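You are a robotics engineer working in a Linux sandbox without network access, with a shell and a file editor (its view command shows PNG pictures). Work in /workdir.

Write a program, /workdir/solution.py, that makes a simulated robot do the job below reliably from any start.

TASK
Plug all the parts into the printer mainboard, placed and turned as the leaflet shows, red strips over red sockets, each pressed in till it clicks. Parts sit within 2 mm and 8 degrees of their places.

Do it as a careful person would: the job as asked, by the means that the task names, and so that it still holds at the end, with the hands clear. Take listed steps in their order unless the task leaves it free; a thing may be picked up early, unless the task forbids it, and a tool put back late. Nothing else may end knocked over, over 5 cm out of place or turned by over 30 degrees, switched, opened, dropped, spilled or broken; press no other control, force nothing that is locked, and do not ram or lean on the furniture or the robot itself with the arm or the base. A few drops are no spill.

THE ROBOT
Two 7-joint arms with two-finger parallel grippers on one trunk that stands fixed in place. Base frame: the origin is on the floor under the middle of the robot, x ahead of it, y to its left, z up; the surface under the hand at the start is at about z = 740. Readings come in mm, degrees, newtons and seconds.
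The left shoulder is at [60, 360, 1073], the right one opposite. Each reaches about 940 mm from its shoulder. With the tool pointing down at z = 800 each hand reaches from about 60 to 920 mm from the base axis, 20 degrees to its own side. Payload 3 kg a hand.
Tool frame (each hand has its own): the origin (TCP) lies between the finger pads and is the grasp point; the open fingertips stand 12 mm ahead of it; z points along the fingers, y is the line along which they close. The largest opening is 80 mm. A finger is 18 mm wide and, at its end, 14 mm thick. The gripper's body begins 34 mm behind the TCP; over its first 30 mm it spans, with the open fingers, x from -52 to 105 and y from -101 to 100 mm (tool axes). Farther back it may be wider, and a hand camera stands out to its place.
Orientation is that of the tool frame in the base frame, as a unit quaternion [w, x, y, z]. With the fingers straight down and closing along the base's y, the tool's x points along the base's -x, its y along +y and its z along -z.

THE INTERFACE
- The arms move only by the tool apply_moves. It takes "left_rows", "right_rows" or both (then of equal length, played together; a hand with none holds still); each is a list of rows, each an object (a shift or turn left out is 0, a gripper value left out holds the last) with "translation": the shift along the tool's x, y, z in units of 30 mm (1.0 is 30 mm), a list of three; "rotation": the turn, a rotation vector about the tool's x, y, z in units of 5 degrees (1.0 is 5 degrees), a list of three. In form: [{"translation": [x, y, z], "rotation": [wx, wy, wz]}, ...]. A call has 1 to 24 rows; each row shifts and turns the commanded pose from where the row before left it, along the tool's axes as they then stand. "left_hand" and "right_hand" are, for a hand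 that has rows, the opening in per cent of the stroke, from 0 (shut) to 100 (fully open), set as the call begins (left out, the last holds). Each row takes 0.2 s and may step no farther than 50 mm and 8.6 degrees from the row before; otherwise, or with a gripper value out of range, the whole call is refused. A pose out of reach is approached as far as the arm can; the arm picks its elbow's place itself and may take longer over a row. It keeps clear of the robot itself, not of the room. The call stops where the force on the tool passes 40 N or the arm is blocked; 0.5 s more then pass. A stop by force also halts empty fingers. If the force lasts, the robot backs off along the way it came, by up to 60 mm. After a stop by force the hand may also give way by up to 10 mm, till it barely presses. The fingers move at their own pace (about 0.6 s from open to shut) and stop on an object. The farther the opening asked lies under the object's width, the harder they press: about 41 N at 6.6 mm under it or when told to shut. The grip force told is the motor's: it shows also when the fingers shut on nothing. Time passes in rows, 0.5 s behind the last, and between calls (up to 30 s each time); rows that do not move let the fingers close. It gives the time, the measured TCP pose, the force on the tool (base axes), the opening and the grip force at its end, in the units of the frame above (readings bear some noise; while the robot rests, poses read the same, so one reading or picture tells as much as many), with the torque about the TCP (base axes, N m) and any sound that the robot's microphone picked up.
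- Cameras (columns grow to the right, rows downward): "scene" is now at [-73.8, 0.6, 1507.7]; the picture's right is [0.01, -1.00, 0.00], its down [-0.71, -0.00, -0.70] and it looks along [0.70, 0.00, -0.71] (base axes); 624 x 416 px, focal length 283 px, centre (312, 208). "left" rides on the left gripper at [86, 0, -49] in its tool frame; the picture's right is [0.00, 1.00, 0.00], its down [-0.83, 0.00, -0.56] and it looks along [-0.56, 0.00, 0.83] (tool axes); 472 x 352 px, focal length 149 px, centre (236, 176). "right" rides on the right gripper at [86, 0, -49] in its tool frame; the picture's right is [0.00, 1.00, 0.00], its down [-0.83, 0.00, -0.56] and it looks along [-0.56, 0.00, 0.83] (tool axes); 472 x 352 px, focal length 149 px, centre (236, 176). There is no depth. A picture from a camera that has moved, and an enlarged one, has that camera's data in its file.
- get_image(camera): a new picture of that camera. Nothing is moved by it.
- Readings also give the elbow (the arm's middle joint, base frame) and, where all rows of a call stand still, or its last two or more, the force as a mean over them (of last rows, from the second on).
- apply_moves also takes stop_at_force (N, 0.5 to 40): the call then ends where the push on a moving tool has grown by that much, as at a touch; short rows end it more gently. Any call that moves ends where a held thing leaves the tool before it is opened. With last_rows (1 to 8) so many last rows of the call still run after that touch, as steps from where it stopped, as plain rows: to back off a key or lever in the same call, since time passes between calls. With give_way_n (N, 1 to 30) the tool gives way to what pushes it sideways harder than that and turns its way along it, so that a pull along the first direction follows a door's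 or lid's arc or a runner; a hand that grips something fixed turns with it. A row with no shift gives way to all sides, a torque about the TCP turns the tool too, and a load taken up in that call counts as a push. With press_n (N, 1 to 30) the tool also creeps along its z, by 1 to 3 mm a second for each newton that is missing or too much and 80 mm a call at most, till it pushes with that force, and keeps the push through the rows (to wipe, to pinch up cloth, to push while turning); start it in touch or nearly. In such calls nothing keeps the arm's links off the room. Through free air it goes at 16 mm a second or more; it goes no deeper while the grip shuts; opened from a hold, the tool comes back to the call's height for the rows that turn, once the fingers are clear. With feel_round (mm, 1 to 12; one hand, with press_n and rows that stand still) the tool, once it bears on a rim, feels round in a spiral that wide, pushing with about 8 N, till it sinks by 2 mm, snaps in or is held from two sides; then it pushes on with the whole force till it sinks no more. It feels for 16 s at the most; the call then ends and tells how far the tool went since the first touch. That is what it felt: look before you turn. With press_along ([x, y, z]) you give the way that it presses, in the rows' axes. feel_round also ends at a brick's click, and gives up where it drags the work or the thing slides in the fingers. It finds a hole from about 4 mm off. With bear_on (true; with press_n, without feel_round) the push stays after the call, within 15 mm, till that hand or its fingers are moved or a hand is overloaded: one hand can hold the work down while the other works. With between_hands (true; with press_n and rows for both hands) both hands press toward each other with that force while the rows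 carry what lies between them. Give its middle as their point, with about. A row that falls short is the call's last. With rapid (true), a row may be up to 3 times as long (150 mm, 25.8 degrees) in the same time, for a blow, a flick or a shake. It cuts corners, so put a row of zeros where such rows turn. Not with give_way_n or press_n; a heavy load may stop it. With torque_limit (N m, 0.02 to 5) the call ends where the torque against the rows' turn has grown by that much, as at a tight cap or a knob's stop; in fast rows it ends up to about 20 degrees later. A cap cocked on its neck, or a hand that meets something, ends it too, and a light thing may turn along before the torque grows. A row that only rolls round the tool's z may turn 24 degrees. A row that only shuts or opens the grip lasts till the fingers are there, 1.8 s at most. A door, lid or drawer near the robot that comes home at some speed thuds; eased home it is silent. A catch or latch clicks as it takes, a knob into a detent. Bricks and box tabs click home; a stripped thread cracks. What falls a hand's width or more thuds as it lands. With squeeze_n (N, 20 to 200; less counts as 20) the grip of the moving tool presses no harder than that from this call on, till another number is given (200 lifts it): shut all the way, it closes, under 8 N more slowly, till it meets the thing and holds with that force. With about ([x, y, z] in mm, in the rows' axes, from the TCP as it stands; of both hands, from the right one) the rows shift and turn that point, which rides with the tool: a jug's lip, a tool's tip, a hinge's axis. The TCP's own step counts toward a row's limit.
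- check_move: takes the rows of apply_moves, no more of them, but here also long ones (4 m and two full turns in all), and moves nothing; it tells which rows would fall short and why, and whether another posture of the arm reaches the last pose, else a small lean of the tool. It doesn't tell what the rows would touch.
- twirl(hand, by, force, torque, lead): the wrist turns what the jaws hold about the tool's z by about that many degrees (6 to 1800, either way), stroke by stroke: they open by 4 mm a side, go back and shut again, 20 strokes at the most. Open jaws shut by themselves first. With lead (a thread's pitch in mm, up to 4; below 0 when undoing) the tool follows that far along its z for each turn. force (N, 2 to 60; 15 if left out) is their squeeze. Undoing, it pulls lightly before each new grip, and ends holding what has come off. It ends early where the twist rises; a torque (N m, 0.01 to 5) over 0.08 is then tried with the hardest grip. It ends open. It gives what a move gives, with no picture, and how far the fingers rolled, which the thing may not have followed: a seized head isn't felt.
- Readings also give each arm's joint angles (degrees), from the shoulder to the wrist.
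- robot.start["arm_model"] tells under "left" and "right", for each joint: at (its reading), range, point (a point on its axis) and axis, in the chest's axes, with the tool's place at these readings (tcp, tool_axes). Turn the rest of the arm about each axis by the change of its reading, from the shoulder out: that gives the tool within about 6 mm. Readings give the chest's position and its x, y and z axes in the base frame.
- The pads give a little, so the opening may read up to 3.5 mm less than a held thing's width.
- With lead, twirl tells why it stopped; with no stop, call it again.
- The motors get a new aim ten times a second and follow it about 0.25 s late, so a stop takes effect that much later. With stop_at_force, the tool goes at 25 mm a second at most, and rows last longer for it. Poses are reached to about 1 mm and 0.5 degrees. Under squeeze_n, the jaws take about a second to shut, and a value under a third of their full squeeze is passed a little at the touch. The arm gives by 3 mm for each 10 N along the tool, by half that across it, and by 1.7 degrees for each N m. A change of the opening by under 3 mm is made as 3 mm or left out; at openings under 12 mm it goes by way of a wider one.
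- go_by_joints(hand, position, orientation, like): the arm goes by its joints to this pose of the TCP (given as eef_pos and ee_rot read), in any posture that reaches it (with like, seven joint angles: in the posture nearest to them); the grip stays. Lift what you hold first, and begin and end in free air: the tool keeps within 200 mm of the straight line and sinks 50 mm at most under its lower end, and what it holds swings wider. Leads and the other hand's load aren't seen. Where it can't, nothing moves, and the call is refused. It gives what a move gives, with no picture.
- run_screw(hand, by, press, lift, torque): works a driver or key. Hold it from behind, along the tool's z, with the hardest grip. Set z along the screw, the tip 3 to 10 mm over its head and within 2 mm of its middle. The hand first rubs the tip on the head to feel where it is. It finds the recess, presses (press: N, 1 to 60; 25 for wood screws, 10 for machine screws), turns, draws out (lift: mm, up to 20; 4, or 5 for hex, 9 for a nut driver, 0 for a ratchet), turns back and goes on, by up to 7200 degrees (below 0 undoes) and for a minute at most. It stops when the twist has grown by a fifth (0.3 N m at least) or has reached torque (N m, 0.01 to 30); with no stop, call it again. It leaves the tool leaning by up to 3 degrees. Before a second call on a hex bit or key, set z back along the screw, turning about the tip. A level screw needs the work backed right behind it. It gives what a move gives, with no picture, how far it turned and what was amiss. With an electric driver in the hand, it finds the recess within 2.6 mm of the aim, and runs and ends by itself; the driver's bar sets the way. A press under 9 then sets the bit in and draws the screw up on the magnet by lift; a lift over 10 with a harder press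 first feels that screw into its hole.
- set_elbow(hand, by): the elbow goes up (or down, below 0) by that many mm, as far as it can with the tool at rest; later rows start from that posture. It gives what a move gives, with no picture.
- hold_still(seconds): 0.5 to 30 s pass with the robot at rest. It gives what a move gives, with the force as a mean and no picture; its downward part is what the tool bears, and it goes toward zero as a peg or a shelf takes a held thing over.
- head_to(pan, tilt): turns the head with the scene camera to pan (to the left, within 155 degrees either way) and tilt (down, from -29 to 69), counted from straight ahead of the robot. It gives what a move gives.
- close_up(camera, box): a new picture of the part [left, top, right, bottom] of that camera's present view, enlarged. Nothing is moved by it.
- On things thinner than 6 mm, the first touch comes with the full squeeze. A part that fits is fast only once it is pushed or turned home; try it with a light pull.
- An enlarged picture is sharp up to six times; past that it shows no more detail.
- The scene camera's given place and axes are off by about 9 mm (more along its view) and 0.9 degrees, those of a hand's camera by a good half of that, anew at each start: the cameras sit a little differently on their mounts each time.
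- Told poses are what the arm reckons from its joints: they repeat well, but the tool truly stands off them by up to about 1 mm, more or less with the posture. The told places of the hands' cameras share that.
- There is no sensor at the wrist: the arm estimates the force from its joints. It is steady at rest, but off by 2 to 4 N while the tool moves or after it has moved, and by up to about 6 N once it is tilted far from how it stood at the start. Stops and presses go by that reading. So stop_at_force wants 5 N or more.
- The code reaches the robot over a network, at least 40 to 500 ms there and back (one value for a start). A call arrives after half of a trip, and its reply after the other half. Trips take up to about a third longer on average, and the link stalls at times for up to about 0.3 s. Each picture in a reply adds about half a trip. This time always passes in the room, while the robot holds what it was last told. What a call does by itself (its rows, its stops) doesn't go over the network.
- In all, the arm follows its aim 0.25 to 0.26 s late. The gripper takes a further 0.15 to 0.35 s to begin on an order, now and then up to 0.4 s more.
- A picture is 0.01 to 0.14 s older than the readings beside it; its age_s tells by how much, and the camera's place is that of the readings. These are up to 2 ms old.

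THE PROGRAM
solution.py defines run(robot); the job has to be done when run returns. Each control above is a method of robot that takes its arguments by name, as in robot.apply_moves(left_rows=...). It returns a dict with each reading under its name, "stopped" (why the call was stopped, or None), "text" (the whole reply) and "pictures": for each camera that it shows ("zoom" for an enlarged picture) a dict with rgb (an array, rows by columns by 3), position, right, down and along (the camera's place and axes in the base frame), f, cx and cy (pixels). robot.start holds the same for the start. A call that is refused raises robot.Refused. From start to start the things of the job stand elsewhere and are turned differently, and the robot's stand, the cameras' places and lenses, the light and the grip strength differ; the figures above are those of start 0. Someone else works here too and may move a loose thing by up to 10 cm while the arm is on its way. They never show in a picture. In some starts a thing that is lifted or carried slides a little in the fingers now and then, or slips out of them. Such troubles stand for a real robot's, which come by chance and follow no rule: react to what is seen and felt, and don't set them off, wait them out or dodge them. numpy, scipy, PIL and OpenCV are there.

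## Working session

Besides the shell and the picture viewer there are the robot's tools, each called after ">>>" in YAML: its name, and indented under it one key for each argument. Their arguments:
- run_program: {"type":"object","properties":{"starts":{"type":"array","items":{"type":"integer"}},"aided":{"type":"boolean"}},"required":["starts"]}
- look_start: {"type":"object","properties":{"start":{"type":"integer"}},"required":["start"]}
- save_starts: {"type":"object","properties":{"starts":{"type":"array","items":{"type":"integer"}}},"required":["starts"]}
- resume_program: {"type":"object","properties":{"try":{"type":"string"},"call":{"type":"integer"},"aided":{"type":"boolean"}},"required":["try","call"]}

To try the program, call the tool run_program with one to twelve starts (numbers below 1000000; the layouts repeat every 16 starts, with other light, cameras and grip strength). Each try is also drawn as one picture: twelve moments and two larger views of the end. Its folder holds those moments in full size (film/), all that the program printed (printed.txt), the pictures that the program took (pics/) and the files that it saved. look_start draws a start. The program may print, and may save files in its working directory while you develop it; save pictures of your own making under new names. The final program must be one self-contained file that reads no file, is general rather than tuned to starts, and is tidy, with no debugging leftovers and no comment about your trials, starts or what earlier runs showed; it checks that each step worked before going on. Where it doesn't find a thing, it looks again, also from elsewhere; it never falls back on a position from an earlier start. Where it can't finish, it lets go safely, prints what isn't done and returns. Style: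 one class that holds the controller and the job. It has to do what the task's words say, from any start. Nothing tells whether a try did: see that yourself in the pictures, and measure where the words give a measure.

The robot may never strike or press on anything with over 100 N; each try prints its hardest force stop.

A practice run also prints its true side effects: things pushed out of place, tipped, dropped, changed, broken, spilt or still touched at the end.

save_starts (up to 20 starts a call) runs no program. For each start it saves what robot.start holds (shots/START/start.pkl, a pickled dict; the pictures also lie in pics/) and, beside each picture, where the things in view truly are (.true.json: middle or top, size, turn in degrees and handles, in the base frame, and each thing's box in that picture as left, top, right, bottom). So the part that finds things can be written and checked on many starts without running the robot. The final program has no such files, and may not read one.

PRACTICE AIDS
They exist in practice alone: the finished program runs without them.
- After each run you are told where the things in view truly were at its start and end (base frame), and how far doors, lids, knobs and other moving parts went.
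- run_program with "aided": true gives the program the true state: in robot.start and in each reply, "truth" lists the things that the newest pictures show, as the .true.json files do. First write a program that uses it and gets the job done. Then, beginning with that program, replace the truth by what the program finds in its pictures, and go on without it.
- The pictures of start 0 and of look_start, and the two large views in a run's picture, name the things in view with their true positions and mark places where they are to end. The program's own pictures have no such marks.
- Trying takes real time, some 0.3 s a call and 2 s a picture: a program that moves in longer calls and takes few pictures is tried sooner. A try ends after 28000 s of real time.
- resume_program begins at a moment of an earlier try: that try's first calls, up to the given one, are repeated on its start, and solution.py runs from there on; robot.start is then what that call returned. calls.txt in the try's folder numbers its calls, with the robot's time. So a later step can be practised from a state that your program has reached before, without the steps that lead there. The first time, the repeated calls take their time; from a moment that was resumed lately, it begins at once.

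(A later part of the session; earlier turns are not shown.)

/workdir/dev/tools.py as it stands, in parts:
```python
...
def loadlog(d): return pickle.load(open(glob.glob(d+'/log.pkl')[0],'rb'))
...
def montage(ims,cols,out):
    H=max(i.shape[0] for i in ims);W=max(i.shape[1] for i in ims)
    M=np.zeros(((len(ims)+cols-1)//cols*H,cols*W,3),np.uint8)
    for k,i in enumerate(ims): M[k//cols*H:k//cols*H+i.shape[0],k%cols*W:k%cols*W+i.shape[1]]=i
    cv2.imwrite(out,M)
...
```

```bash
cd /workdir; sed -n 260,740p dev/f_job.py
```

```text
            fits.append(fit_standing(thing.kind, thing.pose, views, scales, others + [views[-1].fingers], play))
        found = max(fits, key=lambda found: found.share)
        thing.pose = found.pose if found.share > 0.3 else before
        debug("refit", thing.kind.name, found.share, [round(f.share, 2) for f in fits], (inverse(before) @ found.pose)[:3, 3], rotvec(inverse(before) @ found.pose))
        return found.share

    def locate(self, thing, hand, play=0.7):
        """Fits a fixture in a picture of its own, from another side if need be; gives that picture."""
        middle, distance, slant = ((0, 60, 100), 340, 42) if thing.kind is LEAFLET else ((0, 0, 0), 200, 24)
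        for flatter, yaw, enough in ((0, 0, 0.45), (-14, 35, 0.4), (12, -35, 0.35)):
            point = apply(thing.pose, middle)
            view = self.look_from(hand, point, distance, slant + flatter, yaw + 20 * self.variation(), 1.25 * distance)
            share = self.refit(thing, [view], 120, play)
            shot(thing.kind.name, thing.kind.shape, thing.pose, [view], [view.fingers])
            if share > enough and norm(apply(thing.pose, middle) - point) < 35:
                return view
        raise RuntimeError(f"the {thing.kind.name} isn't found")

    def find_fixtures(self):
        """Finds the board, the leaflet and the trays: roughly from high up, then each from near by."""
        sideways = 30 + 60 * self.variation()
        if len(self.calibrated) < len(HANDS):
            self.travel(50.0, **{hand: pose((480, 150 * SIDE[hand] + sideways, TABLE + 290)) @ DOWN for hand in HANDS})
            for hand in set(HANDS) - self.calibrated:
                self.calibrate_on_fingers(hand)
        self.travel(80.0, **{hand: pose((540, 150 * SIDE[hand] + sideways, TABLE + 330)) @ turn(y=-12) @ DOWN
                             for hand in HANDS})
        views = [self.look(hand, (680, 30 + 100 * SIDE[hand], TABLE), 640.0) for hand in HANDS]
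        yaws = np.arange(-130, -49, 10)
        board = search_standing(BOARD, views, (650, 30), 400, yaws)[0]
        before, self.fixtures = self.fixtures, {BOARD.name: Record(kind=BOARD, pose=board)}
        for kind, offset in ((LEAFLET, (0, 190)), (FUSE_TRAY, (-240, 0)), (DRIVER_TRAY, (240, 0))):
            T = search_standing(kind, views, apply(board, (*offset, 0)), 180, yaws)[0]
            self.fixtures[kind.name] = Record(kind=kind, pose=T)
        debug("rough", [(t.pose[:2, 3].round(), round(heading(t.pose[:, 0]))) for t in self.fixtures.values()])
        for hand in HANDS[::-1]:
            if hand not in self.calibrated:
                self.calibrate_on_board(hand)
        for thing in self.fixtures.values():
            if thing.kind is not BOARD or before:
                self.locate(thing, "right" if thing.kind is DRIVER_TRAY else "left")
            old = before.get(thing.kind.name, thing)
            if not close(old.pose, thing.pose, 6, 3):
                self.loose = [part for part in self.loose if norm((part.pose - old.pose)[:2, 3]) > 130]
        debug("fixtures", [(t.pose[:3, 3].round(1), round(heading(t.pose[:, 0]), 1)) for t in self.fixtures.values()])
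        self.fixtures_known = True

    def scan(self):
        """Looks at the table from above, piece by piece; gives the patches of colour that may be parts."""
        middle, spots = self.fixtures[BOARD.name].pose[:3, 3] + np.array([40, 70, 0]) * self.variation(), []
        for hand, x, y in (("right", -130, -300), ("right", 130, -300), ("right", 110, 0), ("right", -130, 0),
                           ("left", -130, 300), ("left", 130, 300)):
            point = middle + [x, y, 0]
            yaw = 40 * self.variation() - heading(point - shoulder(hand))
            view = self.look_from(hand, point, 300, 16, yaw, 520.0 if self.setbacks % 2 else 380.0)
            spots += [spot for colour in SPOT_COLOURS for spot in colour_spots(view, colour, self.things() + self.carried())]
        return [spot for spot in spots if min(norm((spot.point - shoulder(hand))[:2]) for hand in HANDS) < 960]

    def identify(self, colour, point, views):
        """The best fit, round the point, of each missing kind of part that has this colour."""
        others, found = self.covers(views, point), []
        for kind in self.wanted():
            if kind.colour == colour:
                guesses = search(kind, point, views, 8)
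                guesses += [thing.pose @ shift(*at) @ turn(z=yaw) for thing in self.fixtures.values() for yaw in (0, 180)
                            for own, at in thing.kind.holders if own is kind and norm(apply(thing.pose, at) - point) < 22]
                found.append(recognise(kind, guesses, views, others))
        return found

    def inspect(self, colour, point):
        """Looks closely at a patch of colour from two sides, and notes which part lies there and how."""
        hand, spots, views = nearer_hand(point), [], []
        for yaw in (-35, 35) if posture(hand, self.aim[hand])[0] + 45 * SIDE[hand] > 0 else (35, -35):
            views.append(self.look_from(hand, point, 135, 34, yaw + 30 * self.variation(), 66.0))
            seen = colour_spots(views[-1], colour, self.things() + self.carried())
            if seen:
                spots.append(max(seen, key=lambda spot: spot.area / (1 + (norm(spot.point - point) / 12) ** 2)))
                point = crossing(spots)
        found = self.identify(colour, point, views) if spots else []
        debug("inspect", colour, point, [(f.kind.name, round(f.share, 2), round(f.merit)) for f in found])
        part = max(found, key=lambda part: part.merit, default=None)
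        if part and part.share > 0.42 and part.merit > 55:
            shot("inspect", part.kind.shape, part.pose, views, self.covers(views, point))
            part.pose = settled(part, self.fixtures.values())
            self.loose = [other for other in self.loose if norm(middle_of(other) - middle_of(part)) > 8] + [part]
            debug("  ->", part.kind.name, middle_of(part), np.degrees(np.arccos(part.pose[2, 2].clip(-1, 1))))

    def find_parts(self):
        """Looks for the missing parts, first where they were last."""
        while self.hints:
            self.inspect(*self.hints.pop())
        spots = self.scan() if self.wanted() else []
        while True:
            colours = [kind.colour for kind in self.wanted()]
            spots = [spot for spot in spots if spot.colour in colours and not any(
                norm(np.cross(middle_of(part) - spot.view.camera[:3, 3], spot.ray)) < 15 and part.kind.colour == spot.colour
                or norm(np.cross(middle_of(part) - spot.view.camera[:3, 3], spot.ray)) < 15 and spot.area < 70
                for part in self.loose)]
            if not spots:
                return
            spot = min(spots, key=lambda s: norm(s.point - self.aim[nearer_hand(s.point)][:3, 3]) + 3000 * (s.area < 70)
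                       + 600 * (s.colour == "red") + 1500 * (nearer_hand(s.point) == "right"))
            spots = [s for s in spots if s.colour != spot.colour or norm(s.point - spot.point) > 10]
            self.inspect(spot.colour, spot.point)

    def look_again(self, hand, part, earlier=()):
        """Fits a part anew from where the hand stands, and gives the picture; it has to be about where it was."""
        middle = middle_of(part)
        views = [*earlier, self.look(hand, middle, 50.0)]
        others = self.covers(views, middle, part) + [
            (make_shape(finger_solids(self.opening(giver))), part.pose @ inverse(held.pose))
            for giver, held in self.held.items() if held]
        guesses = [part.pose]
        if not earlier:
            guesses.append(climb(part.kind.shape, part.pose, views, [2, 2, 0.5, 0, 0, 2], 0.4)[0])
            guesses += [shift(x, y) @ part.pose for x, y in ((2, 0), (-2, 0), (0, 2), (0, -2))]
        prior = (part.pose, [2, 2, 2, 1, 1, 1] if self.carried() else [3, 3, 0.3, 0.5, 0.5, 2])
        found = best_of(rate(part.kind, T, views, (3, 2, 2, 1, 1), others, prior) for T in guesses)
        debug("again", part.kind.name, found.share, found.colours, (found.pose - part.pose)[:3, 3], rotvec(found.pose @ inverse(part.pose)))
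        shot("again", part.kind.shape, found.pose, views[-1:], others)
        if found.share < 0.36 or not close(found.pose, part.pose, 7, 12):
            raise RuntimeError(f"the {part.kind.name} isn't where it was")
        part.pose = found.pose
        return views[-1]

    def look_in_hand(self, hand, guesses=None):
        """Fits the held part anew, and gives the picture. The fit is weak along the line of sight, so that is averaged."""
        held = self.held[hand]
        if self.opening(hand) < EMPTY:
            raise RuntimeError(f"the {held.kind.name} has left the {hand} hand")
        view = self.look(hand, apply(self.tool(hand) @ held.pose, held.kind.middle), 50.0)
        inside = Record(**{**vars(view), "camera": self.mount[hand]})
        found = fit_held(held.kind, guesses or [held.pose], inside, view.fingers[0])
        sight_line = unit(middle_of(held) - self.mount[hand][:3, 3])
        moved = middle_of(found) - middle_of(held)
        debug("in hand", hand, held.kind.name, found.share, self.opening(hand), moved, rotvec(found.pose @ inverse(held.pose)), "along", moved @ sight_line)
        shot("in hand", held.kind.shape, view.tool @ found.pose, [view], [view.fingers])
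        held.sure = found.share > 0.36
        if held.sure:
            slid = norm(np.cross(moved, sight_line)) > 1.3 or apart(found.pose, held.pose)[1] > 5
            held.looks = 1 if slid else held.looks + 1
            held.pose = shift(*(1 / held.looks - 1) * (moved @ sight_line) * sight_line) @ found.pose
        return view

    # ------------------------------------------------------------ planning

    def best_seat(self, hand, kind, grip):
        """Which open step a hand with this grip does best, which way round, and with how much slack."""
        spare, step, way = max((min(reach(hand, self.seat(step, way) @ grip), 20), -step, way)
                               for step in self.open_steps(kind) for way in kind.ways)
        return Record(spare=spare, step=-step, way=way)

    def can_plug(self, hand, seat):
        """Whether the part sits so in the hand that the hand has room to press it home."""
        held = self.held[hand]
        T = self.seat(seat.step, seat.way) @ inverse(held.pose)
        boxes = gripper_boxes(self.opening(hand) + 1, self.opening(hand) + 5)
        return seat.spare > 0 and T[2, 2] < -0.9 and headroom(T, boxes, self.obstacles(T[:3, 3]), 0.3) > 0.3

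    def grasps(self, part, grips, points, give=0.9):
        """The grasps, each with its hand, that the arms reach and the surroundings allow; the best first."""
        found = []
        for grip in grips:
            T = part.pose @ grip
            hands = [hand for hand in HANDS if T[2, 2] < -0.6 and reach(hand, T) > -10]
            grasp = make_grasp(part, grip, points, give) if hands else None
            for hand in hands if grasp else ():
                T = part.pose @ grasp.tool
                spare = reach(hand, T)
                failures = sum(close(T, U, 10, 20) for U in self.failed_grasps)
                merit = (grasp.merit + min(spare, 15) / 10 + 8 * (-T[2, 2] - 1) + min(SIDE[hand] * T[1, 3], 0) / 150
                         - 3 * failures)
                if spare > 0:
                    found.append(Record(**{**vars(grasp), "hand": hand, "part": part, "merit": merit}))
        return sorted(found, key=lambda grasp: -grasp.merit)

    def best_taking(self, giver, kind, held, width):
        """The best top grip for the other hand to take a part that is held so, and to plug it in; if any."""
        options = []
        for top in top_grips(kind):
            spare = self.best_seat(OTHER[giver], kind, top).spare
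            grasp = taking_grasp(kind, held, width, top) if spare > 0 else None
            if grasp and grasp.merit > 6.5:
                place, room = handover_pose(giver, held, top)
                if room > 0:
                    options.append(Record(top=top, place=place, merit=grasp.merit - 11.5 + min(spare, room, 15) / 10))
        return max(options, key=lambda option: option.merit, default=None)

    def way_to_plug(self, part, points):
        """The best grasp from which a part gets into the board, with that hand or passed to the other; if any."""
        kind, best = part.kind, None
        for grasp in self.grasps(part, top_grips(kind), points):
            spare = self.best_seat(grasp.hand, kind, grasp.tool).spare
            grasp.merit += 3 + min(spare, 15) / 10
            if spare > 0 and (best is None or grasp.merit > best.merit):
                best = grasp
        for grasp in self.grasps(part, side_grips(kind), points):
            if best and grasp.merit <= best.merit:
                break
            taking = self.best_taking(grasp.hand, kind, inverse(grasp.tool), grasp.width)
            if taking and (best is None or grasp.merit + taking.merit > best.merit):
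                best, grasp.merit = grasp, grasp.merit + taking.merit
        return best

    def best_grasp(self, part):
        """The grasp that gets a part into the board, or else one that gets it to a better place; if any."""
        points = self.obstacles(middle_of(part), part)
        direct = self.way_to_plug(part, points)
        if direct and direct.merit > 5:
            return direct
        moving = self.grasps(part, square_grips(part), points)[:1]
        if not moving or moving[0].merit < 6:
            moving += self.grasps(part, skew_grips(part), points, 3.0)[:1]
        for grasp in moving:
            grasp.merit = min(grasp.merit, 9) - 5
        return max(moving + [direct] * bool(direct), key=lambda grasp: grasp.merit, default=None)

    def best_place(self, hand):
        """The tool's pose that sets the held part down on a free spot, turned so that it is easy to go on from there."""
        held, points = self.held[hand], self.obstacles()
        boxes = gripper_boxes(self.opening(hand), self.opening(hand) + 8)
        spots = [np.array([x, y, TABLE]) for x in (400, 440, 480) for y in range(-300, 301, 50)]
        spots.sort(key=lambda spot: 0.1 * abs(spot[1] - 60 * SIDE[hand]) - min(norm((points - spot)[:, :2]).min(), 100))
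        rest = max(held.kind.rests, key=lambda rest: -(rest @ inverse(held.pose))[2, 2])
        options = []
        for spot in spots[:4]:
            near = self.obstacles(spot)
            for yaw in range(0, 360, 30):
                part = Record(kind=held.kind, pose=shift(*spot) @ turn(z=yaw) @ rest)
                T = part.pose @ inverse(held.pose)
                T = shift(z=max(0.5 - headroom(T, boxes, NOWHERE, 0), 0) * -T[2, 2]) @ T
                if reach(hand, T) > 5 and headroom(T, boxes, near, 8) > 0:
                    onward = self.way_to_plug(part, near)
                    options.append((onward.merit if onward else -5, T))
            if any(merit > 6 for merit, _ in options):
                break
        if not options:
            raise RuntimeError(f"there is no place to set the {held.kind.name} down")
        debug("place", [round(m, 1) for m, _ in options])
        return max(options, key=lambda option: option[0])[1]

    def standing_in(self, part):
        """The open step in whose socket a loose part stands the right way round, if any."""
        for step, way in itertools.product(self.open_steps(part.kind), part.kind.ways):
            T = inverse(self.seat(step, way)) @ part.pose
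            if norm(T[:2, 3]) < 2.5 and -2.5 < T[2, 3] < part.kind.pins - 0.7 and norm(rotvec(T)) < 10:
                return Record(step=step, way=way)
        return None

    # ------------------------------------------------------------ handling

    def take(self, hand, part, grasp):
        """Goes in from the hand's place over a part and shuts the fingers on it; gives it as it is then held."""
        view = self.look_again(hand, part)
        if self.approach(hand, part.pose @ grasp.tool @ shift(z=1.2 * grasp.thin)) > 3:
            raise RuntimeError(f"the fingers met something on their way to the {part.kind.name}")
        self.look_again(hand, part, [view])
        self.grip(hand, 0)
        debug("gripped", self.opening(hand), grasp.width, self.now[f"{hand}_grasp_force"], self.force(hand))
        if not EMPTY < self.opening(hand) < grasp.width + 2:
            self.grip(hand, grasp.opening)
            raise RuntimeError(f"the fingers missed the {part.kind.name}")
        guesses = gripped(part.kind, inverse(self.tool(hand)) @ part.pose)
        return Record(kind=part.kind, pose=guesses[0], guesses=guesses, looks=1, tries=0, sure=True)

    def pick(self, grasp):
        hand, part = grasp.hand, grasp.part
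        debug("PICK", part.kind.name, middle_of(part), hand, grasp.merit, grasp.opening, grasp.tool[:3, 3], grasp.tool[:3, 2], (part.pose @ grasp.tool)[:3, 2])
        self.failed_grasps.append(part.pose @ grasp.tool)
        self.bring(hand, hovering(part.pose @ grasp.tool), grasp.opening)
        self.loose = [other for other in self.loose if other is not part]
        self.hints = [(part.kind.colour, middle_of(part))]
        held = self.held[hand] = self.take(hand, part, grasp)
        self.move(hand, shift(z=6) @ self.aim[hand], 3.0)
        self.withdraw(hand)
        self.look_in_hand(hand, held.guesses)
        self.failed_grasps.pop()
        self.hints = []

    def put_down(self, hand):
        held, place = self.held[hand], self.best_place(hand)
        debug("PUT DOWN", held.kind.name, place[:3, 3], place[:3, 2])
        self.bring(hand, hovering(place, self.load(hand)))
        if self.approach(hand, place) > 12:
            raise RuntimeError(f"something is in the way of setting the {held.kind.name} down")
        self.hints = [(held.kind.colour, apply(self.tool(hand) @ held.pose, held.kind.middle))]
        self.held[hand] = None
        self.grip(hand, max(self.opening(hand) + 8, 12))
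        self.withdraw(hand)

    def pass_on(self, giver, taking):
        """The other hand takes the part by its top."""
        taker, held = OTHER[giver], self.held[giver]
        debug("PASS", held.kind.name, giver, taking.merit, taking.place[:3, 2])
        self.bring(giver, taking.place)
        self.look_in_hand(giver)
        grasp = taking_grasp(held.kind, held.pose, self.opening(giver) + 1, taking.top)
        part = Record(kind=held.kind, pose=self.tool(giver) @ held.pose)
        if not held.sure or not grasp or grasp.merit < 6.5 or slack(taker, part.pose @ grasp.tool) < 0:
            return
        self.travel(grasp.opening, **{taker: part.pose @ grasp.tool @ shift(z=-40)})
        try:
            self.held = {giver: None, taker: self.take(taker, part, grasp)}
            self.grip(giver, max(self.opening(giver) + 8, 12))
        finally:
            self.play({hand: line(self.aim[hand], self.aim[hand] @ shift(z=-40), 15.0) for hand in HANDS})
        self.park(giver)
        self.look_in_hand(taker, self.held[taker].guesses)

    def sight_board(self, hand, step, views=()):
        """Fits the board anew as this hand sees it round a socket; gives how far that socket was off."""
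        board, before = self.fixtures[BOARD.name], self.seat(step)
        views = [*views, self.look(hand, before[:3, 3], 130.0)]
        if self.refit(board, views) < 0.5 and self.refit(board, views + [self.look(hand)], 120) < 0.3:
            raise RuntimeError("the mainboard isn't where it was")
        return apart(before, self.seat(step))[0]

    def push(self, hand, kind, home):
        """Pushes straight down till the part clicks or bears too hard; gives its height over the tool's level home."""
        rest, self.clicked = self.force(hand), False
        while not self.clicked:
            force, height = self.force(hand) - rest, self.tool(hand)[2, 3] - home
            debug("  push", height, force)
            limit = RIM_PUSH if height > 0.55 * kind.pins and not kind.tight else FULL_PUSH
            if force[2] > limit or height < -4 or self.aim[hand][2, 3] < home - 30:
                break
            sideways = 0.1 * (force[:2] - np.clip(force[:2], -1, 1))
            if not self.play({hand: [shift(*sideways, -1.5) @ self.aim[hand]]}):
                break
        height = self.tool(hand)[2, 3] - home
        debug("pushed", self.clicked, height, self.force(hand) - rest)
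        self.move(hand, self.tool(hand))
        return height

    def plug(self, hand, seat):
        held = self.held[hand]
        kind = held.kind
        debug("PLUG", kind.name, hand, seat.step, seat.way, seat.spare)

        def target(height, x=0.0, y=0.0):
            return self.seat(seat.step) @ shift(x, y, height) @ turn(z=seat.way) @ inverse(held.pose)

        for _ in range(3):
            self.bring(hand, target(CEILING - self.seat(seat.step)[2, 3] + kind.pins))
            if self.sight_board(hand, seat.step, [self.look_in_hand(hand)]) < 8:
                break
        for x, y in AIM_OFFSETS:
            if not held.sure or not self.can_plug(hand, seat):
                return self.withdraw(hand)
            if not self.move(hand, target(kind.pins + 5), 5.0, stop_at_force=8):
                raise RuntimeError(f"the {kind.name} met something over its socket")
            self.sight_board(hand, seat.step, [self.look_in_hand(hand)])
            self.move(hand, target(kind.pins + 3, x, y), 5.0)
            self.hone(hand, target(kind.pins + 3, x, y), 0.2)
            height = self.push(hand, kind, target(0)[2, 3])
            debug("ERROR", kind.name, (inverse(self.seat(seat.step)) @ self.tool(hand) @ held.pose)[:3, 3], (x, y))
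            if self.clicked or height < 0.5 * kind.pins:
                break
            self.move(hand, target(kind.pins + 5), 3.0)
        else:
            held.sure = False
            return self.withdraw(hand)
        self.held[hand] = None
        self.grip(hand, max(self.opening(hand) + 6, 12))
        self.withdraw(hand)
        self.check_seated(hand, kind, seat, self.clicked)

    def press_home(self, part, seat):
        """Presses with shut fingers on the top of a part that stands in its socket."""
        kind = part.kind
        grips = [shift(z=kind.top + TIP) @ turn(z=yaw) @ DOWN for yaw in (0, 180)]
        hand, grip = max(itertools.product(HANDS, grips), key=lambda way: reach(way[0], self.seat(seat.step) @ way[1]))
        debug("PRESS", kind.name, hand, seat.step)
        self.loose = [other for other in self.loose if other is not part]
        self.bring(hand, hovering(self.seat(seat.step) @ grip), 12.0)
        self.sight_board(hand, seat.step)
        self.grip(hand, 0)
        self.move(hand, shift(z=kind.pins + 3) @ self.seat(seat.step) @ grip, 5.0, stop_at_force=8)
        self.push(hand, Record(pins=kind.pins, tight=True), (self.seat(seat.step) @ grip)[2, 3])
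        self.withdraw(hand)
        self.grip(hand, 40)
        self.check_seated(hand, kind, seat, True)

    def check_seated(self, hand, kind, seat, pressed):
        """Counts a step as done if its part was pressed home and is seen to sit in its place."""
        part = Record(kind=kind, pose=self.seat(seat.step, seat.way))
        self.hints = [(kind.colour, middle_of(part))]
        if pressed:
            self.seated[seat.step] = seat.way
            try:
                self.sight_board(hand, seat.step)
            finally:
                del self.seated[seat.step]
            part.pose = self.seat(seat.step, seat.way)
            self.look_again(hand, part)
            debug("SEATED", kind.name, (inverse(self.seat(seat.step, seat.way)) @ part.pose)[:3, 3], rotvec(inverse(self.seat(seat.step, seat.way)) @ part.pose))
            if close(part.pose, self.seat(seat.step, seat.way), 2, 8):
                self.seated[seat.step], self.hints = seat.way, []

    # ------------------------------------------------------------ the job

    def advance(self, kind):
        """Does the next thing that brings a part of this kind nearer to its socket."""
        if not self.fixtures_known:
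            self.find_fixtures()
        for hand, held in self.held.items():
            if held:
                held.tries += 1
                if held.kind is kind and held.sure and held.tries <= 3:
                    seat = self.best_seat(hand, kind, inverse(held.pose))
                    if self.can_plug(hand, seat):
                        return self.plug(hand, seat)
                    taking = self.best_taking(hand, kind, held.pose, self.opening(hand) + 1)
                    if taking:
                        return self.pass_on(hand, taking)
                return self.put_down(hand)
        if any(kind is missing for missing in self.wanted()):
            self.find_parts()
        parts = [part for part in self.loose if part.kind is kind]
        for part in parts:
            if self.standing_in(part):
                return self.press_home(part, self.standing_in(part))
        grasps = [grasp for grasp in map(self.best_grasp, parts) if grasp]
        if not grasps:
            self.loose = [part for part in self.loose if part.kind is not kind]
            raise RuntimeError(f"no {kind.name} is found that can be taken")
        return self.pick(max(grasps, key=lambda grasp: grasp.merit))

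    def back_off(self):
        """After a setback: notes what has left the hands, and takes them clear of the table."""
        self.fixtures_known = False
        for hand in HANDS:
            self.aim[hand] = self.aim[hand] if close(self.aim[hand], self.tool(hand), 15, 5) else self.tool(hand)
            held = self.held[hand]
            if held:
                self.grip(hand, 0)
            if held and self.opening(hand) < EMPTY:
                self.hints = [(held.kind.colour, np.array([*(self.tool(hand) @ held.pose)[:2, 3], TABLE + 10]))]
                self.held[hand] = None
            if self.tool(hand)[2, 3] < CEILING + TIP:
                self.withdraw(hand)
        for hand in sorted(HANDS, key=lambda hand: -SIDE[hand] * self.tool(hand)[1, 3]):
            self.park(hand)

    def work_on(self, kind):
        """Plugs in all parts of a kind, unless it goes wrong too often."""
        setbacks, clear = self.setbacks, True
        for _ in range(20 + 8 * len(self.open_steps(kind))):
            if not self.open_steps(kind) or self.setbacks > setbacks + 8:
                break
            try:
                if not clear:
                    self.back_off()
                clear = True
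                self.advance(kind)
            except (RuntimeError, self.robot.Refused) as setback:
                print(f"{kind.name}: {setback}")
                debug("SETBACK", kind.name, setback)
                self.setbacks, clear = self.setbacks + 1, False

    def run(self):
        for kind in KINDS:
            self.work_on(kind)
        for hand in HANDS:
            if self.held[hand]:
                self.put_down(hand)
            self.park(hand)
        missing = [STEPS[step][0].name for step in range(len(STEPS)) if step not in self.seated]
        print(f"Not plugged in: {', '.join(missing)}." if missing else "All parts are plugged in.")


def run(robot):
    Assembly(robot).run()
```

```bash
cd /workdir; cat dev/z_debug.py dev/build.py dev/mkexp.py dev/replay.py dev/brief.py dev/pics.py dev/tools.py; ls runs | tail -30
```

```text
import pickle, time, traceback, os
np.set_printoptions(precision=2, suppress=True, linewidth=220)
class Log:
    def __init__(s, robot):
        s._r = robot; s.start = robot.start; s.Refused = robot.Refused; s.log = [('start', {}, robot.start)]; s.t = robot.start.get('time', 0)
    def __getattr__(s, n):
        def f(**k):
            o = getattr(s._r, n)(**k); s.log.append((n, k, o)); s.t = o.get('time', s.t); return o
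        return f
STATE = Record(log=None, lines=[], shots=[], job=None)
def debug(*a):
    def f(x):
        if isinstance(x, (float, np.floating)): return '%.2f' % x
        return str(x).replace('np.float64', '').replace('np.float32', '')
    line = '[%d %.0f] ' % (len(STATE.log.log), STATE.log.t) + ' '.join(map(f, a))
    STATE.lines.append(line)
    if os.environ.get('VERBOSE'): print(line)
def debug_reply(r):
    if r.get('stopped') or r.get('heard'): debug('REPLY', r.get('heard'), (r.get('stopped') or '')[:160])
def shot(name, shape, T, views, others=()):
    STATE.shots.append((name, len(STATE.log.log), shape, T, [Record(rgb=v.rgb.astype('u1'), lens=v.lens, camera=v.camera) for v in views], others))
def save_all():
    open('debug.txt', 'w').write('\n'.join(STATE.lines) + '\n')
    pickle.dump(STATE.log.log, open('log.pkl', 'wb'))
    j = STATE.job
    dump = lambda t: (t.kind.name, t.pose)
    pickle.dump(dict(mount=j.mount, fixtures=[dump(t) for t in j.fixtures.values()], loose=[dump(t) for t in j.loose],
                     seated=j.seated), open('state.pkl', 'wb'))
    tiles = []
    for name, n, shape, T, views, others in STATE.shots:
        for v in views:
            P = edge_samples(shape, T, v, 2.5, others).pixels
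            im = v.rgb[:, :, ::-1].copy()
            for u, w in P.round().astype(int): im[w, u] = (255, 0, 255)
            if len(P) and np.ptp(P, axis=0).max() > 260: im = cv2.resize(cv2.copyMakeBorder(im, 60, 60, 0, 0, 0), (260, 260), interpolation=cv2.INTER_AREA); im = cv2.copyMakeBorder(im, 0, 92, 0, 212, 0); P = np.array([[0, 0]])
            c = np.clip(((P.min(0) + P.max(0)) / 2 if len(P) else np.array([236, 176])).astype(int), 130, [342, 222])
            im = np.ascontiguousarray(im[c[1] - 130:c[1] + 130, c[0] - 130:c[0] + 130][::-1, ::-1])
            cv2.putText(im, '%d %s' % (n, name), (2, 12), 0, .45, (0, 0, 0), 3); cv2.putText(im, '%d %s' % (n, name), (2, 12), 0, .45, (255, 255, 255), 1)
            tiles.append(im)
    for k in range(0, len(tiles), 28):
        t = tiles[k:k + 28]; t += [np.zeros_like(t[0])] * (-len(t) % 7)
        cv2.imwrite('shots%d.png' % (k // 28), np.vstack([np.hstack(t[i:i + 7]) for i in range(0, len(t), 7)]))
def run(robot):
    STATE.log = Log(robot); STATE.job = Assembly(STATE.log)
    try:
        (experiment if 'experiment' in globals() else Assembly.run)(STATE.job)
    except BaseException:
        print(traceback.format_exc()[-700:]); STATE.lines.append(traceback.format_exc())
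    finally:
        save_all()
"""build.py [final | experiment.py]: concatenates the modules into solution.py (dev: with the logging wrapper)."""
import sys,re,ast
D='/workdir/dev/'; arg=sys.argv[1] if len(sys.argv)>1 else ''
parts=[re.sub(r'^from [a-f]_\w+ import \*\n','',open(D+n+'.py').read(),flags=re.M).strip('\n') for n in('a_geom','b_models','c_match','d_search','e_plan','f_job')]
src='\n\n\n'.join(parts)+'\n'
if arg=='final':
    lines=src.split('\n')
    for node in ast.walk(ast.parse(src)):
        if isinstance(node,ast.Expr) and isinstance(node.value,ast.Call) and getattr(node.value.func,'id','') in('debug','shot','debug_reply'):
            for k in range(node.lineno-1,node.end_lineno): lines[k]=None
    src='\n'.join(l for l in lines if l is not None)
else:
    src+='\n\n'+open(D+'z_debug.py').read()+('\n'+open(arg).read() if arg else '')
compile(src,'solution.py','exec'); open('/workdir/solution.py','w').write(src); print(len(src.split('\n')),'lines')
"""mkexp.py OUT 'body' RUN...: an experiment that starts from the saved state of a run with the same start."""
import sys,pickle,numpy as np
D={}
for r in sys.argv[3:]:
    st=pickle.load(open(r+'/state.pkl','rb')); s=pickle.load(open(r+'/log.pkl','rb'))[0][2]
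    l=lambda T:np.round(T,5).tolist()
    D[round(s['left_eef_pos'][0])]=dict(mount={h:l(T) for h,T in st['mount'].items()},fixtures=[(n,l(T)) for n,T in st['fixtures']],loose=[(n,l(T)) for n,T in st['loose']])
open(sys.argv[1],'w').write('''SAVED=%r
def experiment(self):
    d=SAVED[min(SAVED,key=lambda k:abs(k-self.now['left_eef_pos'][0]))]; K={k.name:k for k in KINDS+[BOARD,LEAFLET,DRIVER_TRAY,FUSE_TRAY]}
    A=lambda T:pose(np.array(T)[:3,3],Rotation.from_matrix(np.array(T)[:3,:3]).as_matrix())
    self.mount={h:A(T) for h,T in d['mount'].items()}
    self.fixtures={n:Record(kind=K[n],pose=A(T)) for n,T in d['fixtures']}; self.loose=[Record(kind=K[n],pose=A(T)) for n,T in d['loose']]
%s
'''%(D,sys.argv[2]))
"""replay.py RUN_DIR: runs solution.py (dev build) on the recorded replies; output goes to /tmp/replay."""
import sys,os,pickle,importlib.util
import numpy as np
class End(BaseException): pass
class Replay:
    class Refused(Exception): pass
    def __init__(s,log): s.log=log; s.start=log[0][2]; s.k=0
    def __getattr__(s,n):
        def f(**k):
            s.k+=1
            if s.k>=len(s.log) or s.log[s.k][0]!=n: raise End('diverged at %d: %s'%(s.k,n))
            return s.log[s.k][2]
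        return f
def load():
    spec=importlib.util.spec_from_file_location('solution','/workdir/solution.py'); m=importlib.util.module_from_spec(spec); spec.loader.exec_module(m); return m
if __name__=='__main__':
    log=pickle.load(open(sys.argv[1]+'/log.pkl','rb')); os.makedirs('/tmp/replay',exist_ok=True); os.chdir('/tmp/replay'); os.environ['VERBOSE']='1'
    load().run(Replay(log))
"""brief.py RUN [from_call to_call]: condensed log"""
import sys,re
L=open(sys.argv[1].rstrip('/')+'/debug.txt').read().split('\n')
if len(sys.argv)>2:
    a,b=int(sys.argv[2]),int(sys.argv[3]); push=[]
    for l in L:
        m=re.match(r'\[(\d+) ',l)
        if m and a<=int(m[1])<=b:
            if '  push' in l: w=l.replace('[',' ').replace(']',' ').split(); push.append('%.1f:%.0f'%(float(w[3]),float(w[-1]))); continue
            if push: print('   push',' '.join(push)); push=[]
            print(re.sub(r' +',' ',l)[:170])
else:
    out=[]
    for l in L:
        m=re.match(r'\[(\d+) (\d+)\] (\S+) (.*)',l)
        if not m: continue
        n,t,k,r=m.groups()
        if k=='PICK': out.append('\n%s/%ss %s %s'%(n,t,r.split('[')[0].split()[0][:5],re.sub(r'\.\d+','',re.search(r'\[.*?\]',r)[0]).replace(' ',' ')+r.split(']')[1][:13]))
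        elif k in('PASS','PUT','PLUG','PRESS'): out.append(k.lower())
        elif k=='pushed': out.append('(%s %s)'%(r[0],r.split()[1]))
        elif k=='SEATED': out.append('OK'+re.sub(r' +',' ',re.search(r'\[.*?\]',r)[0]))
        elif k=='SETBACK': out.append('\n   %s !! %s'%(n,r[:90]))
        elif k in('touch','short'): out.append(k)
        elif k=='REPLY' and 'stopped' in r and 'passed' in r: out.append('40N')
    print(re.sub(r' +',' ',' '.join(out)))
"""pics.py RUN call...: montage of the pictures taken at/just before these call numbers -> /tmp/m.png"""
import sys; from tools import *
L=loadlog(sys.argv[1]); ims=[]
for a in sys.argv[2:]:
    lo,hi=(map(int,a.split('-')) if '-' in a else (int(a),int(a)))
    for k in range(lo-1,hi):
        if L[k][0]=='close_up':
            im=np.ascontiguousarray(L[k][2]['pictures']['zoom']['rgb'][::-1,::-1,::-1]); cv2.putText(im,'%d %s'%(k+1,L[k][1]['camera']),(3,16),0,.55,(255,0,255),2); ims.append(im)
if len(ims)>6: ims=[cv2.resize(i,None,fx=.75,fy=.75,interpolation=cv2.INTER_AREA) for i in ims]
montage(ims[:16],4 if len(ims)>6 else 3,'/tmp/m.png')
import json,cv2,numpy as np,glob,pickle
np.set_printoptions(precision=2,suppress=True,linewidth=200)
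def loadpic(f):
    d=json.load(open(f.replace('.png','.json')))
    for k in('position','right','down','along'): d[k]=np.array(d[k],float)
    d['rgb']=cv2.imread(f)[:,:,::-1].copy(); return d
def loadlog(d): return pickle.load(open(glob.glob(d+'/log.pkl')[0],'rb'))
def rect(p,O,U,V,ur,vr,s=6,grid=10,C=None,A=None):
    C=p['position'] if C is None else C
    A=np.array([p['right'],p['down'],p['along']]) if A is None else A
    u,v=np.meshgrid(np.arange(ur[0],ur[1],1/s),np.arange(vr[1],vr[0],-1/s))
    P=np.array(O)+u[...,None]*np.array(U)+v[...,None]*np.array(V)
    q=(P-C)@A.T
    im=cv2.remap(p['rgb'],(p['f']*q[...,0]/q[...,2]+p['cx']-.5).astype('f4'),(p['f']*q[...,1]/q[...,2]+p['cy']-.5).astype('f4'),cv2.INTER_CUBIC)[:,:,::-1].copy()
    if grid:
        ov=im.copy()
        for g in np.arange(np.ceil(ur[0]/grid)*grid,ur[1],grid):
            x=int(round((g-ur[0])*s)); cv2.line(ov,(x,0),(x,im.shape[0]),(255,0,255),1); cv2.putText(im,'%g'%g,(x+1,10),0,.35,(255,255,255),1);cv2.putText(ov,'%g'%g,(x+1,10),0,.35,(255,255,255),1)
        for g in np.arange(np.ceil(vr[0]/grid)*grid,vr[1],grid):
            y=int(round((vr[1]-g)*s)); cv2.line(ov,(0,y),(im.shape[1],y),(255,0,255),1); cv2.putText(im,'%g'%g,(0,y-1),0,.35,(255,255,255),1);cv2.putText(ov,'%g'%g,(0,y-1),0,.35,(255,255,255),1)
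        im=cv2.addWeighted(im,.55,ov,.45,0)
    return im
def montage(ims,cols,out):
    H=max(i.shape[0] for i in ims);W=max(i.shape[1] for i in ims)
    M=np.zeros(((len(ims)+cols-1)//cols*H,cols*W,3),np.uint8)
    for k,i in enumerate(ims): M[k//cols*H:k//cols*H+i.shape[0],k%cols*W:k%cols*W+i.shape[1]]=i
    cv2.imwrite(out,M)
def overlay(shape,T,view,others=(),z=2,matches=None,crop=None):
    from c_match import edge_samples
    im=cv2.resize(view.rgb.clip(0,255).astype('u1')[:,:,::-1],None,fx=z,fy=z,interpolation=cv2.INTER_CUBIC)
    e=edge_samples(shape,T,view,2.5,others)
    P=((e.pixels+.5)*z-.5).round().astype(int)
    for u,v in P:
        if z>=3: im[v:v+2,u:u+2]=(255,0,255)
        else: im[v,u]=(255,0,255)
    if crop and len(P):
        c=(P.min(0)+P.max(0))//2; h=int(crop*z//2); c=np.clip(c,h,np.maximum(h,np.array(im.shape[1::-1])-h))
        im=im[c[1]-h:c[1]+h,c[0]-h:c[0]+h]
    return np.ascontiguousarray(im[::-1,::-1])
def calibrate_params(build,P,items,free,scales=(2,2,1,1,1),anchor=0.3,verbose=True):
    """items: list of dict(view,T); each has its own pose. Fits free params of P."""
    from c_match import match_edges,project,edge_jacobian,make_shape,apply,pose,turn
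    P=dict(P)
    for sc in scales:
        S=make_shape(build(P)); dC=[]
        for k in free:
            Q=dict(P);Q[k]+=.01; dC.append((np.vstack([c for _,c in build(Q)])-S.corners)/.01)
        dC=np.array(dC).reshape(len(free),-1,3); n=len(free); blocks=[]
        for i,it in enumerate(items):
            for view in it['views']:
                m=match_edges(S,it['T'],view,sc,it.get('others',()))
                if not len(m.points): continue
                Jp=edge_jacobian(view,apply(it['T'],m.points),m.normals,it['T'][:3,3])
                d=dC[:,m.edges[:,0]]*(1-m.share[:,None])+dC[:,m.edges[:,1]]*m.share[:,None]
                Jq=np.einsum('knc,nc->nk',d,Jp[:,:3]@it['T'][:3,:3])
                blocks.append((i,np.c_[Jq,Jp]/sc,m.offsets/sc,m.contrast*m.quality**2))
        x=np.zeros(n+6*len(items))
        for width in (4,2.5,1.5,1,.7,.7):
            H=np.diag([5.]*n+([anchor]*3+[.05]*3)*len(items)); g=np.zeros(len(x)); rs=[];ws=[]
            for i,J,o,w in blocks:
                idx=np.r_[np.arange(n),n+6*i+np.arange(6)]; r=o-J@x[idx]
                W=w/(1+(r/width)**2)**2; H[np.ix_(idx,idx)]+=J.T@(J*W[:,None]); g[idx]+=J.T@(W*o); rs.append(r);ws.append(w)
            x=np.linalg.solve(H,g)
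        for k,d in zip(free,x): P[k]+=d
        for i,it in enumerate(items):
            s=x[n+6*i:n+6*i+6]; it['T']=pose(it['T'][:3,3]+s[:3],turn(*s[3:])[:3,:3]@it['T'][:3,:3])
        rs=np.concatenate(rs);ws=np.concatenate(ws)
        if verbose: print('scale',sc,'median |r| %.3f'%np.median(np.abs(rs[ws>.4])),'good',(ws>.4).sum(),len(ws))
    print({k:round(float(P[k]),2) for k in free})
    return P
def loaddata(s,run='011'):
    from a_geom import Record
    D=pickle.load(open('/workdir/runs/%s_start%d/data.pkl'%(run,s),'rb'))
    un=lambda v:Record(rgb=v['rgb'].astype('f4'),lens=v['lens'],camera=v['camera'],tool=v['tool'],cache={})
    D['scan']=[un(v) for v in D['scan']]
    for p in D['parts']: p['views']=[un(v) for v in p['views']]
    return D
006_start23
006_start24
006_start25
006_start26
006_start27
006_start28
007_start1
008_start1
009_start0
009_start1
009_start12
009_start5
010_start1
010_start12
011_start32
011_start33
011_start34
011_start35
011_start36
011_start37
011_start38
011_start39
011_start40
011_start41
011_start42
011_start43
012_start44
012_start45
012_start46
012_start47
```

```bash
cd /workdir; python3 dev/brief.py runs/012_start45 660 690; for s in 44 45 46 47; do python3 dev/brief.py runs/012_start$s 0 9999 | grep -A12 "PLUG" | grep -E "PLUG|   push" | grep -A1 -E "fuse|card|relay|wireless" | grep -v "^--" | cut -c1-150 | head -24; done
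```

```text
[661 886] in hand right yellow fuse 0.68 17.30 [ 0.03 -0.02 -0.22] [-0.07 0.23 0.17] along -0.16
[661 886] PASS yellow fuse right -0.72 [ 0.24 0.71 -0.66]
[663 891] in hand right yellow fuse 0.68 17.30 [ 0.3 -0.01 -0.16] [-0.15 0.83 0.02] along -0.34
[665 897] short [('left', ((3.355202930753737), (0.5434326178751129)))] 
[667 899] again yellow fuse 0.66 62.52 [0.07 0.28 0.65] [ 0.29 -0.09 0.39]
[673 906] again yellow fuse 0.54 67.18 [-0.14 -0.31 -0.54] [ 0.2 -0.32 0.25]
[675 908] gripped 0.00 5.50 27.90 [-1.3 -1.8 1. ]
[678 911] SETBACK yellow fuse the fingers missed the yellow fuse
[682 918] short [('left', ((3.5972211497209985), (0.4994153431405298)))] 
[687 928] rough [(array([595., 0.]), -91), (array([795., -13.]), -78), (array([629., 240.]), -93), (array([ 624., -243.]), -82)]
[690 934] refit mainboard 0.63 [(0.61), (0.63), (0.55), (0.59), (0.3), (0.62)] [ 1.19 -0.92 0.43] [ 0.03 -0.03 -0.42]
[402 540] PLUG wireless module right 5 0 20
   push 8.7:0 7.6:1 6.7:3 5.9:5 5.1:7 4.9:10 4.9:13 4.3:15
[381 516] PLUG wireless module left 5 0 20
   push 8.7:0 7.7:0 6.8:1 6.0:3 5.2:5 5.1:9 5.1:10 4.9:11 4.8:15
[475 627] PLUG heater relay left 6 0 20
   push 9.0:0 7.5:0 7.0:2 6.0:3 5.4:6 5.4:8 5.4:10 5.3:14 4.5:15 3.5:16 3.4:18
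[714 976] PLUG yellow fuse left 9 0 12.17
   push 9.0:0 7.6:0 6.4:2 6.0:4 5.3:6 5.0:9 4.5:11 3.7:13 3.3:15 3.0:16 2.9:21
[753 1022] PLUG blue fuse left 10 0 12.75
   push 9.5:0 7.7:0 6.7:1 6.7:5 6.7:8 6.7:12 6.7:15 6.7:19 6.6:21 6.6:26 6.6:27 6.5:32 5.9:32 5.6:36
[833 1116] PLUG red fuse right 11 180 17.61
   push 9.1:0 8.3:2 7.2:2 6.6:4 6.2:6 6.1:8 6.1:11 6.1:16 5.9:18 5.9:23 5.9:24 5.4:28 4.2:29 1.1:26 0.3:28 0.1:30 -0.1:34 -0.1:37
[882 1174] PLUG red fuse left 11 0 15.93
   push 9.2:0 8.0:2 7.1:3 6.2:6 5.9:10 5.8:12 4.9:11 4.7:14 3.7:16
[920 1214] PLUG memory card left 12 0 18.55
   push 14.8:0 13.8:0 11.6:0 10.8:1 10.8:4 10.8:9 10.8:11 10.8:15 10.7:17 10.7:22 10.7:24 10.7:26 10.6:30 10.0:31 8.6:30 7.2:32 7.2:36
[1067 1409] PLUG memory card left 12 0 20
   push 14.9:0 13.5:-0 11.9:-0 10.5:-0 9.4:2 9.4:4 9.4:9 9.3:11 9.3:15 9.3:17 9.2:21 9.2:23 9.2:27 9.2:29 8.7:32 8.5:34 8.4:38
[1184 1534] PLUG memory card left 12 0 19.90
   push 14.3:0 13.2:0 11.7:0 10.1:0 8.7:0 7.5:1 6.5:3 6.5:4 5.6:7 4.8:8 4.7:11 4.7:13 4.7:17 4.0:19 3.9:21 3.6:24 3.5:27 3.5:29 3.5:34 3.5:35
[360 463] PLUG wireless module right 5 0 16.72
   push 8.2:0 7.4:0 6.7:2 5.8:3 5.4:6 5.4:10 5.3:13 4.2:13 3.6:15
[435 549] PLUG heater relay left 6 0 17.34
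   push 8.6:0 7.5:0 6.3:2 5.6:4 5.1:7 4.8:9 4.6:11 4.6:14 3.6:17 3.3:18 2.7:20
[680 886] PLUG yellow fuse right 9 180 20
   push 10.0:0 8.5:-0 7.4:3 7.0:5 7.0:8 7.0:9 6.9:13 6.7:14 6.6:17 6.5:18 5.7:21 5.4:22 5.1:26 4.8:27 4.5:28 4.3:30 4.0:32 3.8:35
[795 1018] PLUG yellow fuse right 9 180 20
   push 9.3:0 8.3:1 7.5:2 6.5:3 6.4:6 6.3:8 6.1:11 5.9:13 5.7:14 3.9:14 3.8:17 3.0:20 2.9:21 2.8:25 2.8:25
[840 1067] PLUG blue fuse left 10 0 13.53
   push 9.3:0 8.4:1 7.2:1 6.1:3 5.7:5 5.2:7 4.8:10 4.7:12 3.2:13 3.2:17 2.0:17
[897 1132] PLUG red fuse right 11 0 20
   push 9.6:0 8.0:-0 7.2:2 6.6:3 6.4:7 6.4:9 6.4:12 6.3:14 5.8:17 5.4:19 5.1:20 5.0:23 4.6:26 4.4:28 4.3:31 4.2:33 4.0:36
[976 1215] PLUG red fuse left 11 0 17.55
   push 9.6:0 8.9:2 8.6:5 8.0:8 7.4:11 7.3:14 5.8:14 5.6:18 4.5:17
[1014 1253] PLUG memory card left 12 0 15.48
   push 14.4:0 13.3:0 11.2:1 10.4:1 9.0:3 7.2:4 6.7:5 5.1:5 5.0:6 4.1:9 3.4:11 0.7:8
[422 618] PLUG wireless module left 5 0 17.48
   push 8.9:0 7.8:1 7.2:1 6.0:3 5.3:6 5.3:6 5.2:11 5.2:13 4.8:16
[513 728] PLUG heater relay left 6 0 15.73
   push 9.0:0 6.7:2 6.3:4 5.5:4 5.0:6 4.9:10 4.8:12 4.6:15 3.4:17 3.3:18 2.9:21 2.4:22
[956 1439] PLUG yellow fuse right 9 180 20
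   push 9.1:0 7.7:-1 7.2:2 7.2:4 7.0:8 6.0:8 6.0:12 5.8:11 4.0:12 4.0:14 2.9:15
[997 1490] PLUG blue fuse left 10 0 11.26
```

```bash
cd /workdir/dev; python3 - <<'E'
from tools import *
L=loadlog('../runs/012_start45')
for k in range(662,680):
    n,a,o=L[k]
    if n!='close_up': print(k+1,n,{x:(len(v) if 'rows' in x else v) for x,v in a.items()},o['left_eef_pos'],o['left_grip_width'],o['left_grasp_force'],o['right_eef_pos'],o['right_grip_width'],o['right_wrist_force'],o['stopped'])
ims=[]
for k in (661,663,667,673):
    im=np.ascontiguousarray(L[k-1][2]['pictures']['zoom']['rgb'][::-1,::-1,::-1]); ims.append(im)
montage(ims,2,'/tmp/m.png')
E
```

```text
664 apply_moves {'left_hand': 16.875, 'left_rows': 21} [453.3, 41.1, 885.7] 13.6 0.2 [468.2, -11.1, 854.7] 17.3 [-1.3, 4.2, 0.0] None
665 apply_moves {'left_rows': 2} [453.5, 41.3, 885.8] 13.6 0.0 [468.3, -11.1, 854.7] 17.3 [-1.3, 4.1, -0.1] None
666 apply_moves {'left_hand': 16.875, 'left_rows': 2} [456.0, 40.5, 887.7] 13.6 0.1 [468.2, -11.1, 854.7] 17.3 [-1.5, 4.0, -0.2] None
668 apply_moves {'left_rows': 6, 'stop_at_force': 8} [458.4, 36.0, 882.8] 13.6 0.2 [468.1, -11.1, 854.7] 17.3 [-1.1, 4.6, -0.1] None
669 apply_moves {'left_rows': 4} [463.0, 29.9, 878.5] 13.6 0.1 [468.2, -11.1, 854.7] 17.3 [-1.2, 5.0, -0.4] None
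670 apply_moves {'left_rows': 2} [462.9, 28.7, 877.2] 13.6 0.0 [468.1, -11.0, 854.7] 17.3 [-1.2, 5.0, -0.4] None
671 apply_moves {'left_rows': 2} [463.0, 28.7, 877.3] 13.6 0.2 [468.2, -11.1, 854.7] 17.3 [-1.1, 5.0, -0.4] None
672 apply_moves {'left_rows': 12, 'stop_at_force': 7} [465.4, 22.3, 871.2] 13.6 0.0 [468.2, -11.0, 854.7] 17.3 [-1.2, 5.0, -0.3] None
674 apply_moves {'left_hand': 0.0, 'left_rows': 1} [465.3, 22.2, 871.4] 0.0 28.3 [468.2, -11.1, 854.7] 17.3 [-1.4, 5.4, -0.6] None
675 apply_moves {'left_rows': 1} [465.3, 22.2, 871.4] 0.0 27.9 [468.2, -11.1, 854.7] 17.3 [-1.5, 5.4, -0.7] None
676 apply_moves {'left_hand': 16.875, 'left_rows': 1} [465.3, 22.2, 871.4] 13.9 0.0 [468.2, -11.1, 854.7] 17.3 [-1.6, 5.4, -0.7] None
677 apply_moves {'left_rows': 1} [465.3, 22.2, 871.4] 13.9 0.0 [468.2, -11.1, 854.7] 17.3 [-1.5, 5.3, -0.6] None
678 apply_moves {'left_rows': 4, 'right_rows': 4} [456.2, 50.3, 897.6] 13.9 0.0 [458.7, -39.1, 880.4] 17.3 [0.8, 3.7, -2.2] None
679 apply_moves {'right_hand': 0.0, 'right_rows': 1} [456.3, 50.3, 897.6] 13.9 0.0 [458.7, -38.9, 880.4] 17.3 [0.7, 3.8, -2.0] None
680 apply_moves {'right_rows': 1} [456.2, 50.3, 897.6] 13.9 0.1 [458.7, -38.9, 880.4] 17.3 [0.7, 3.7, -2.1] None
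```

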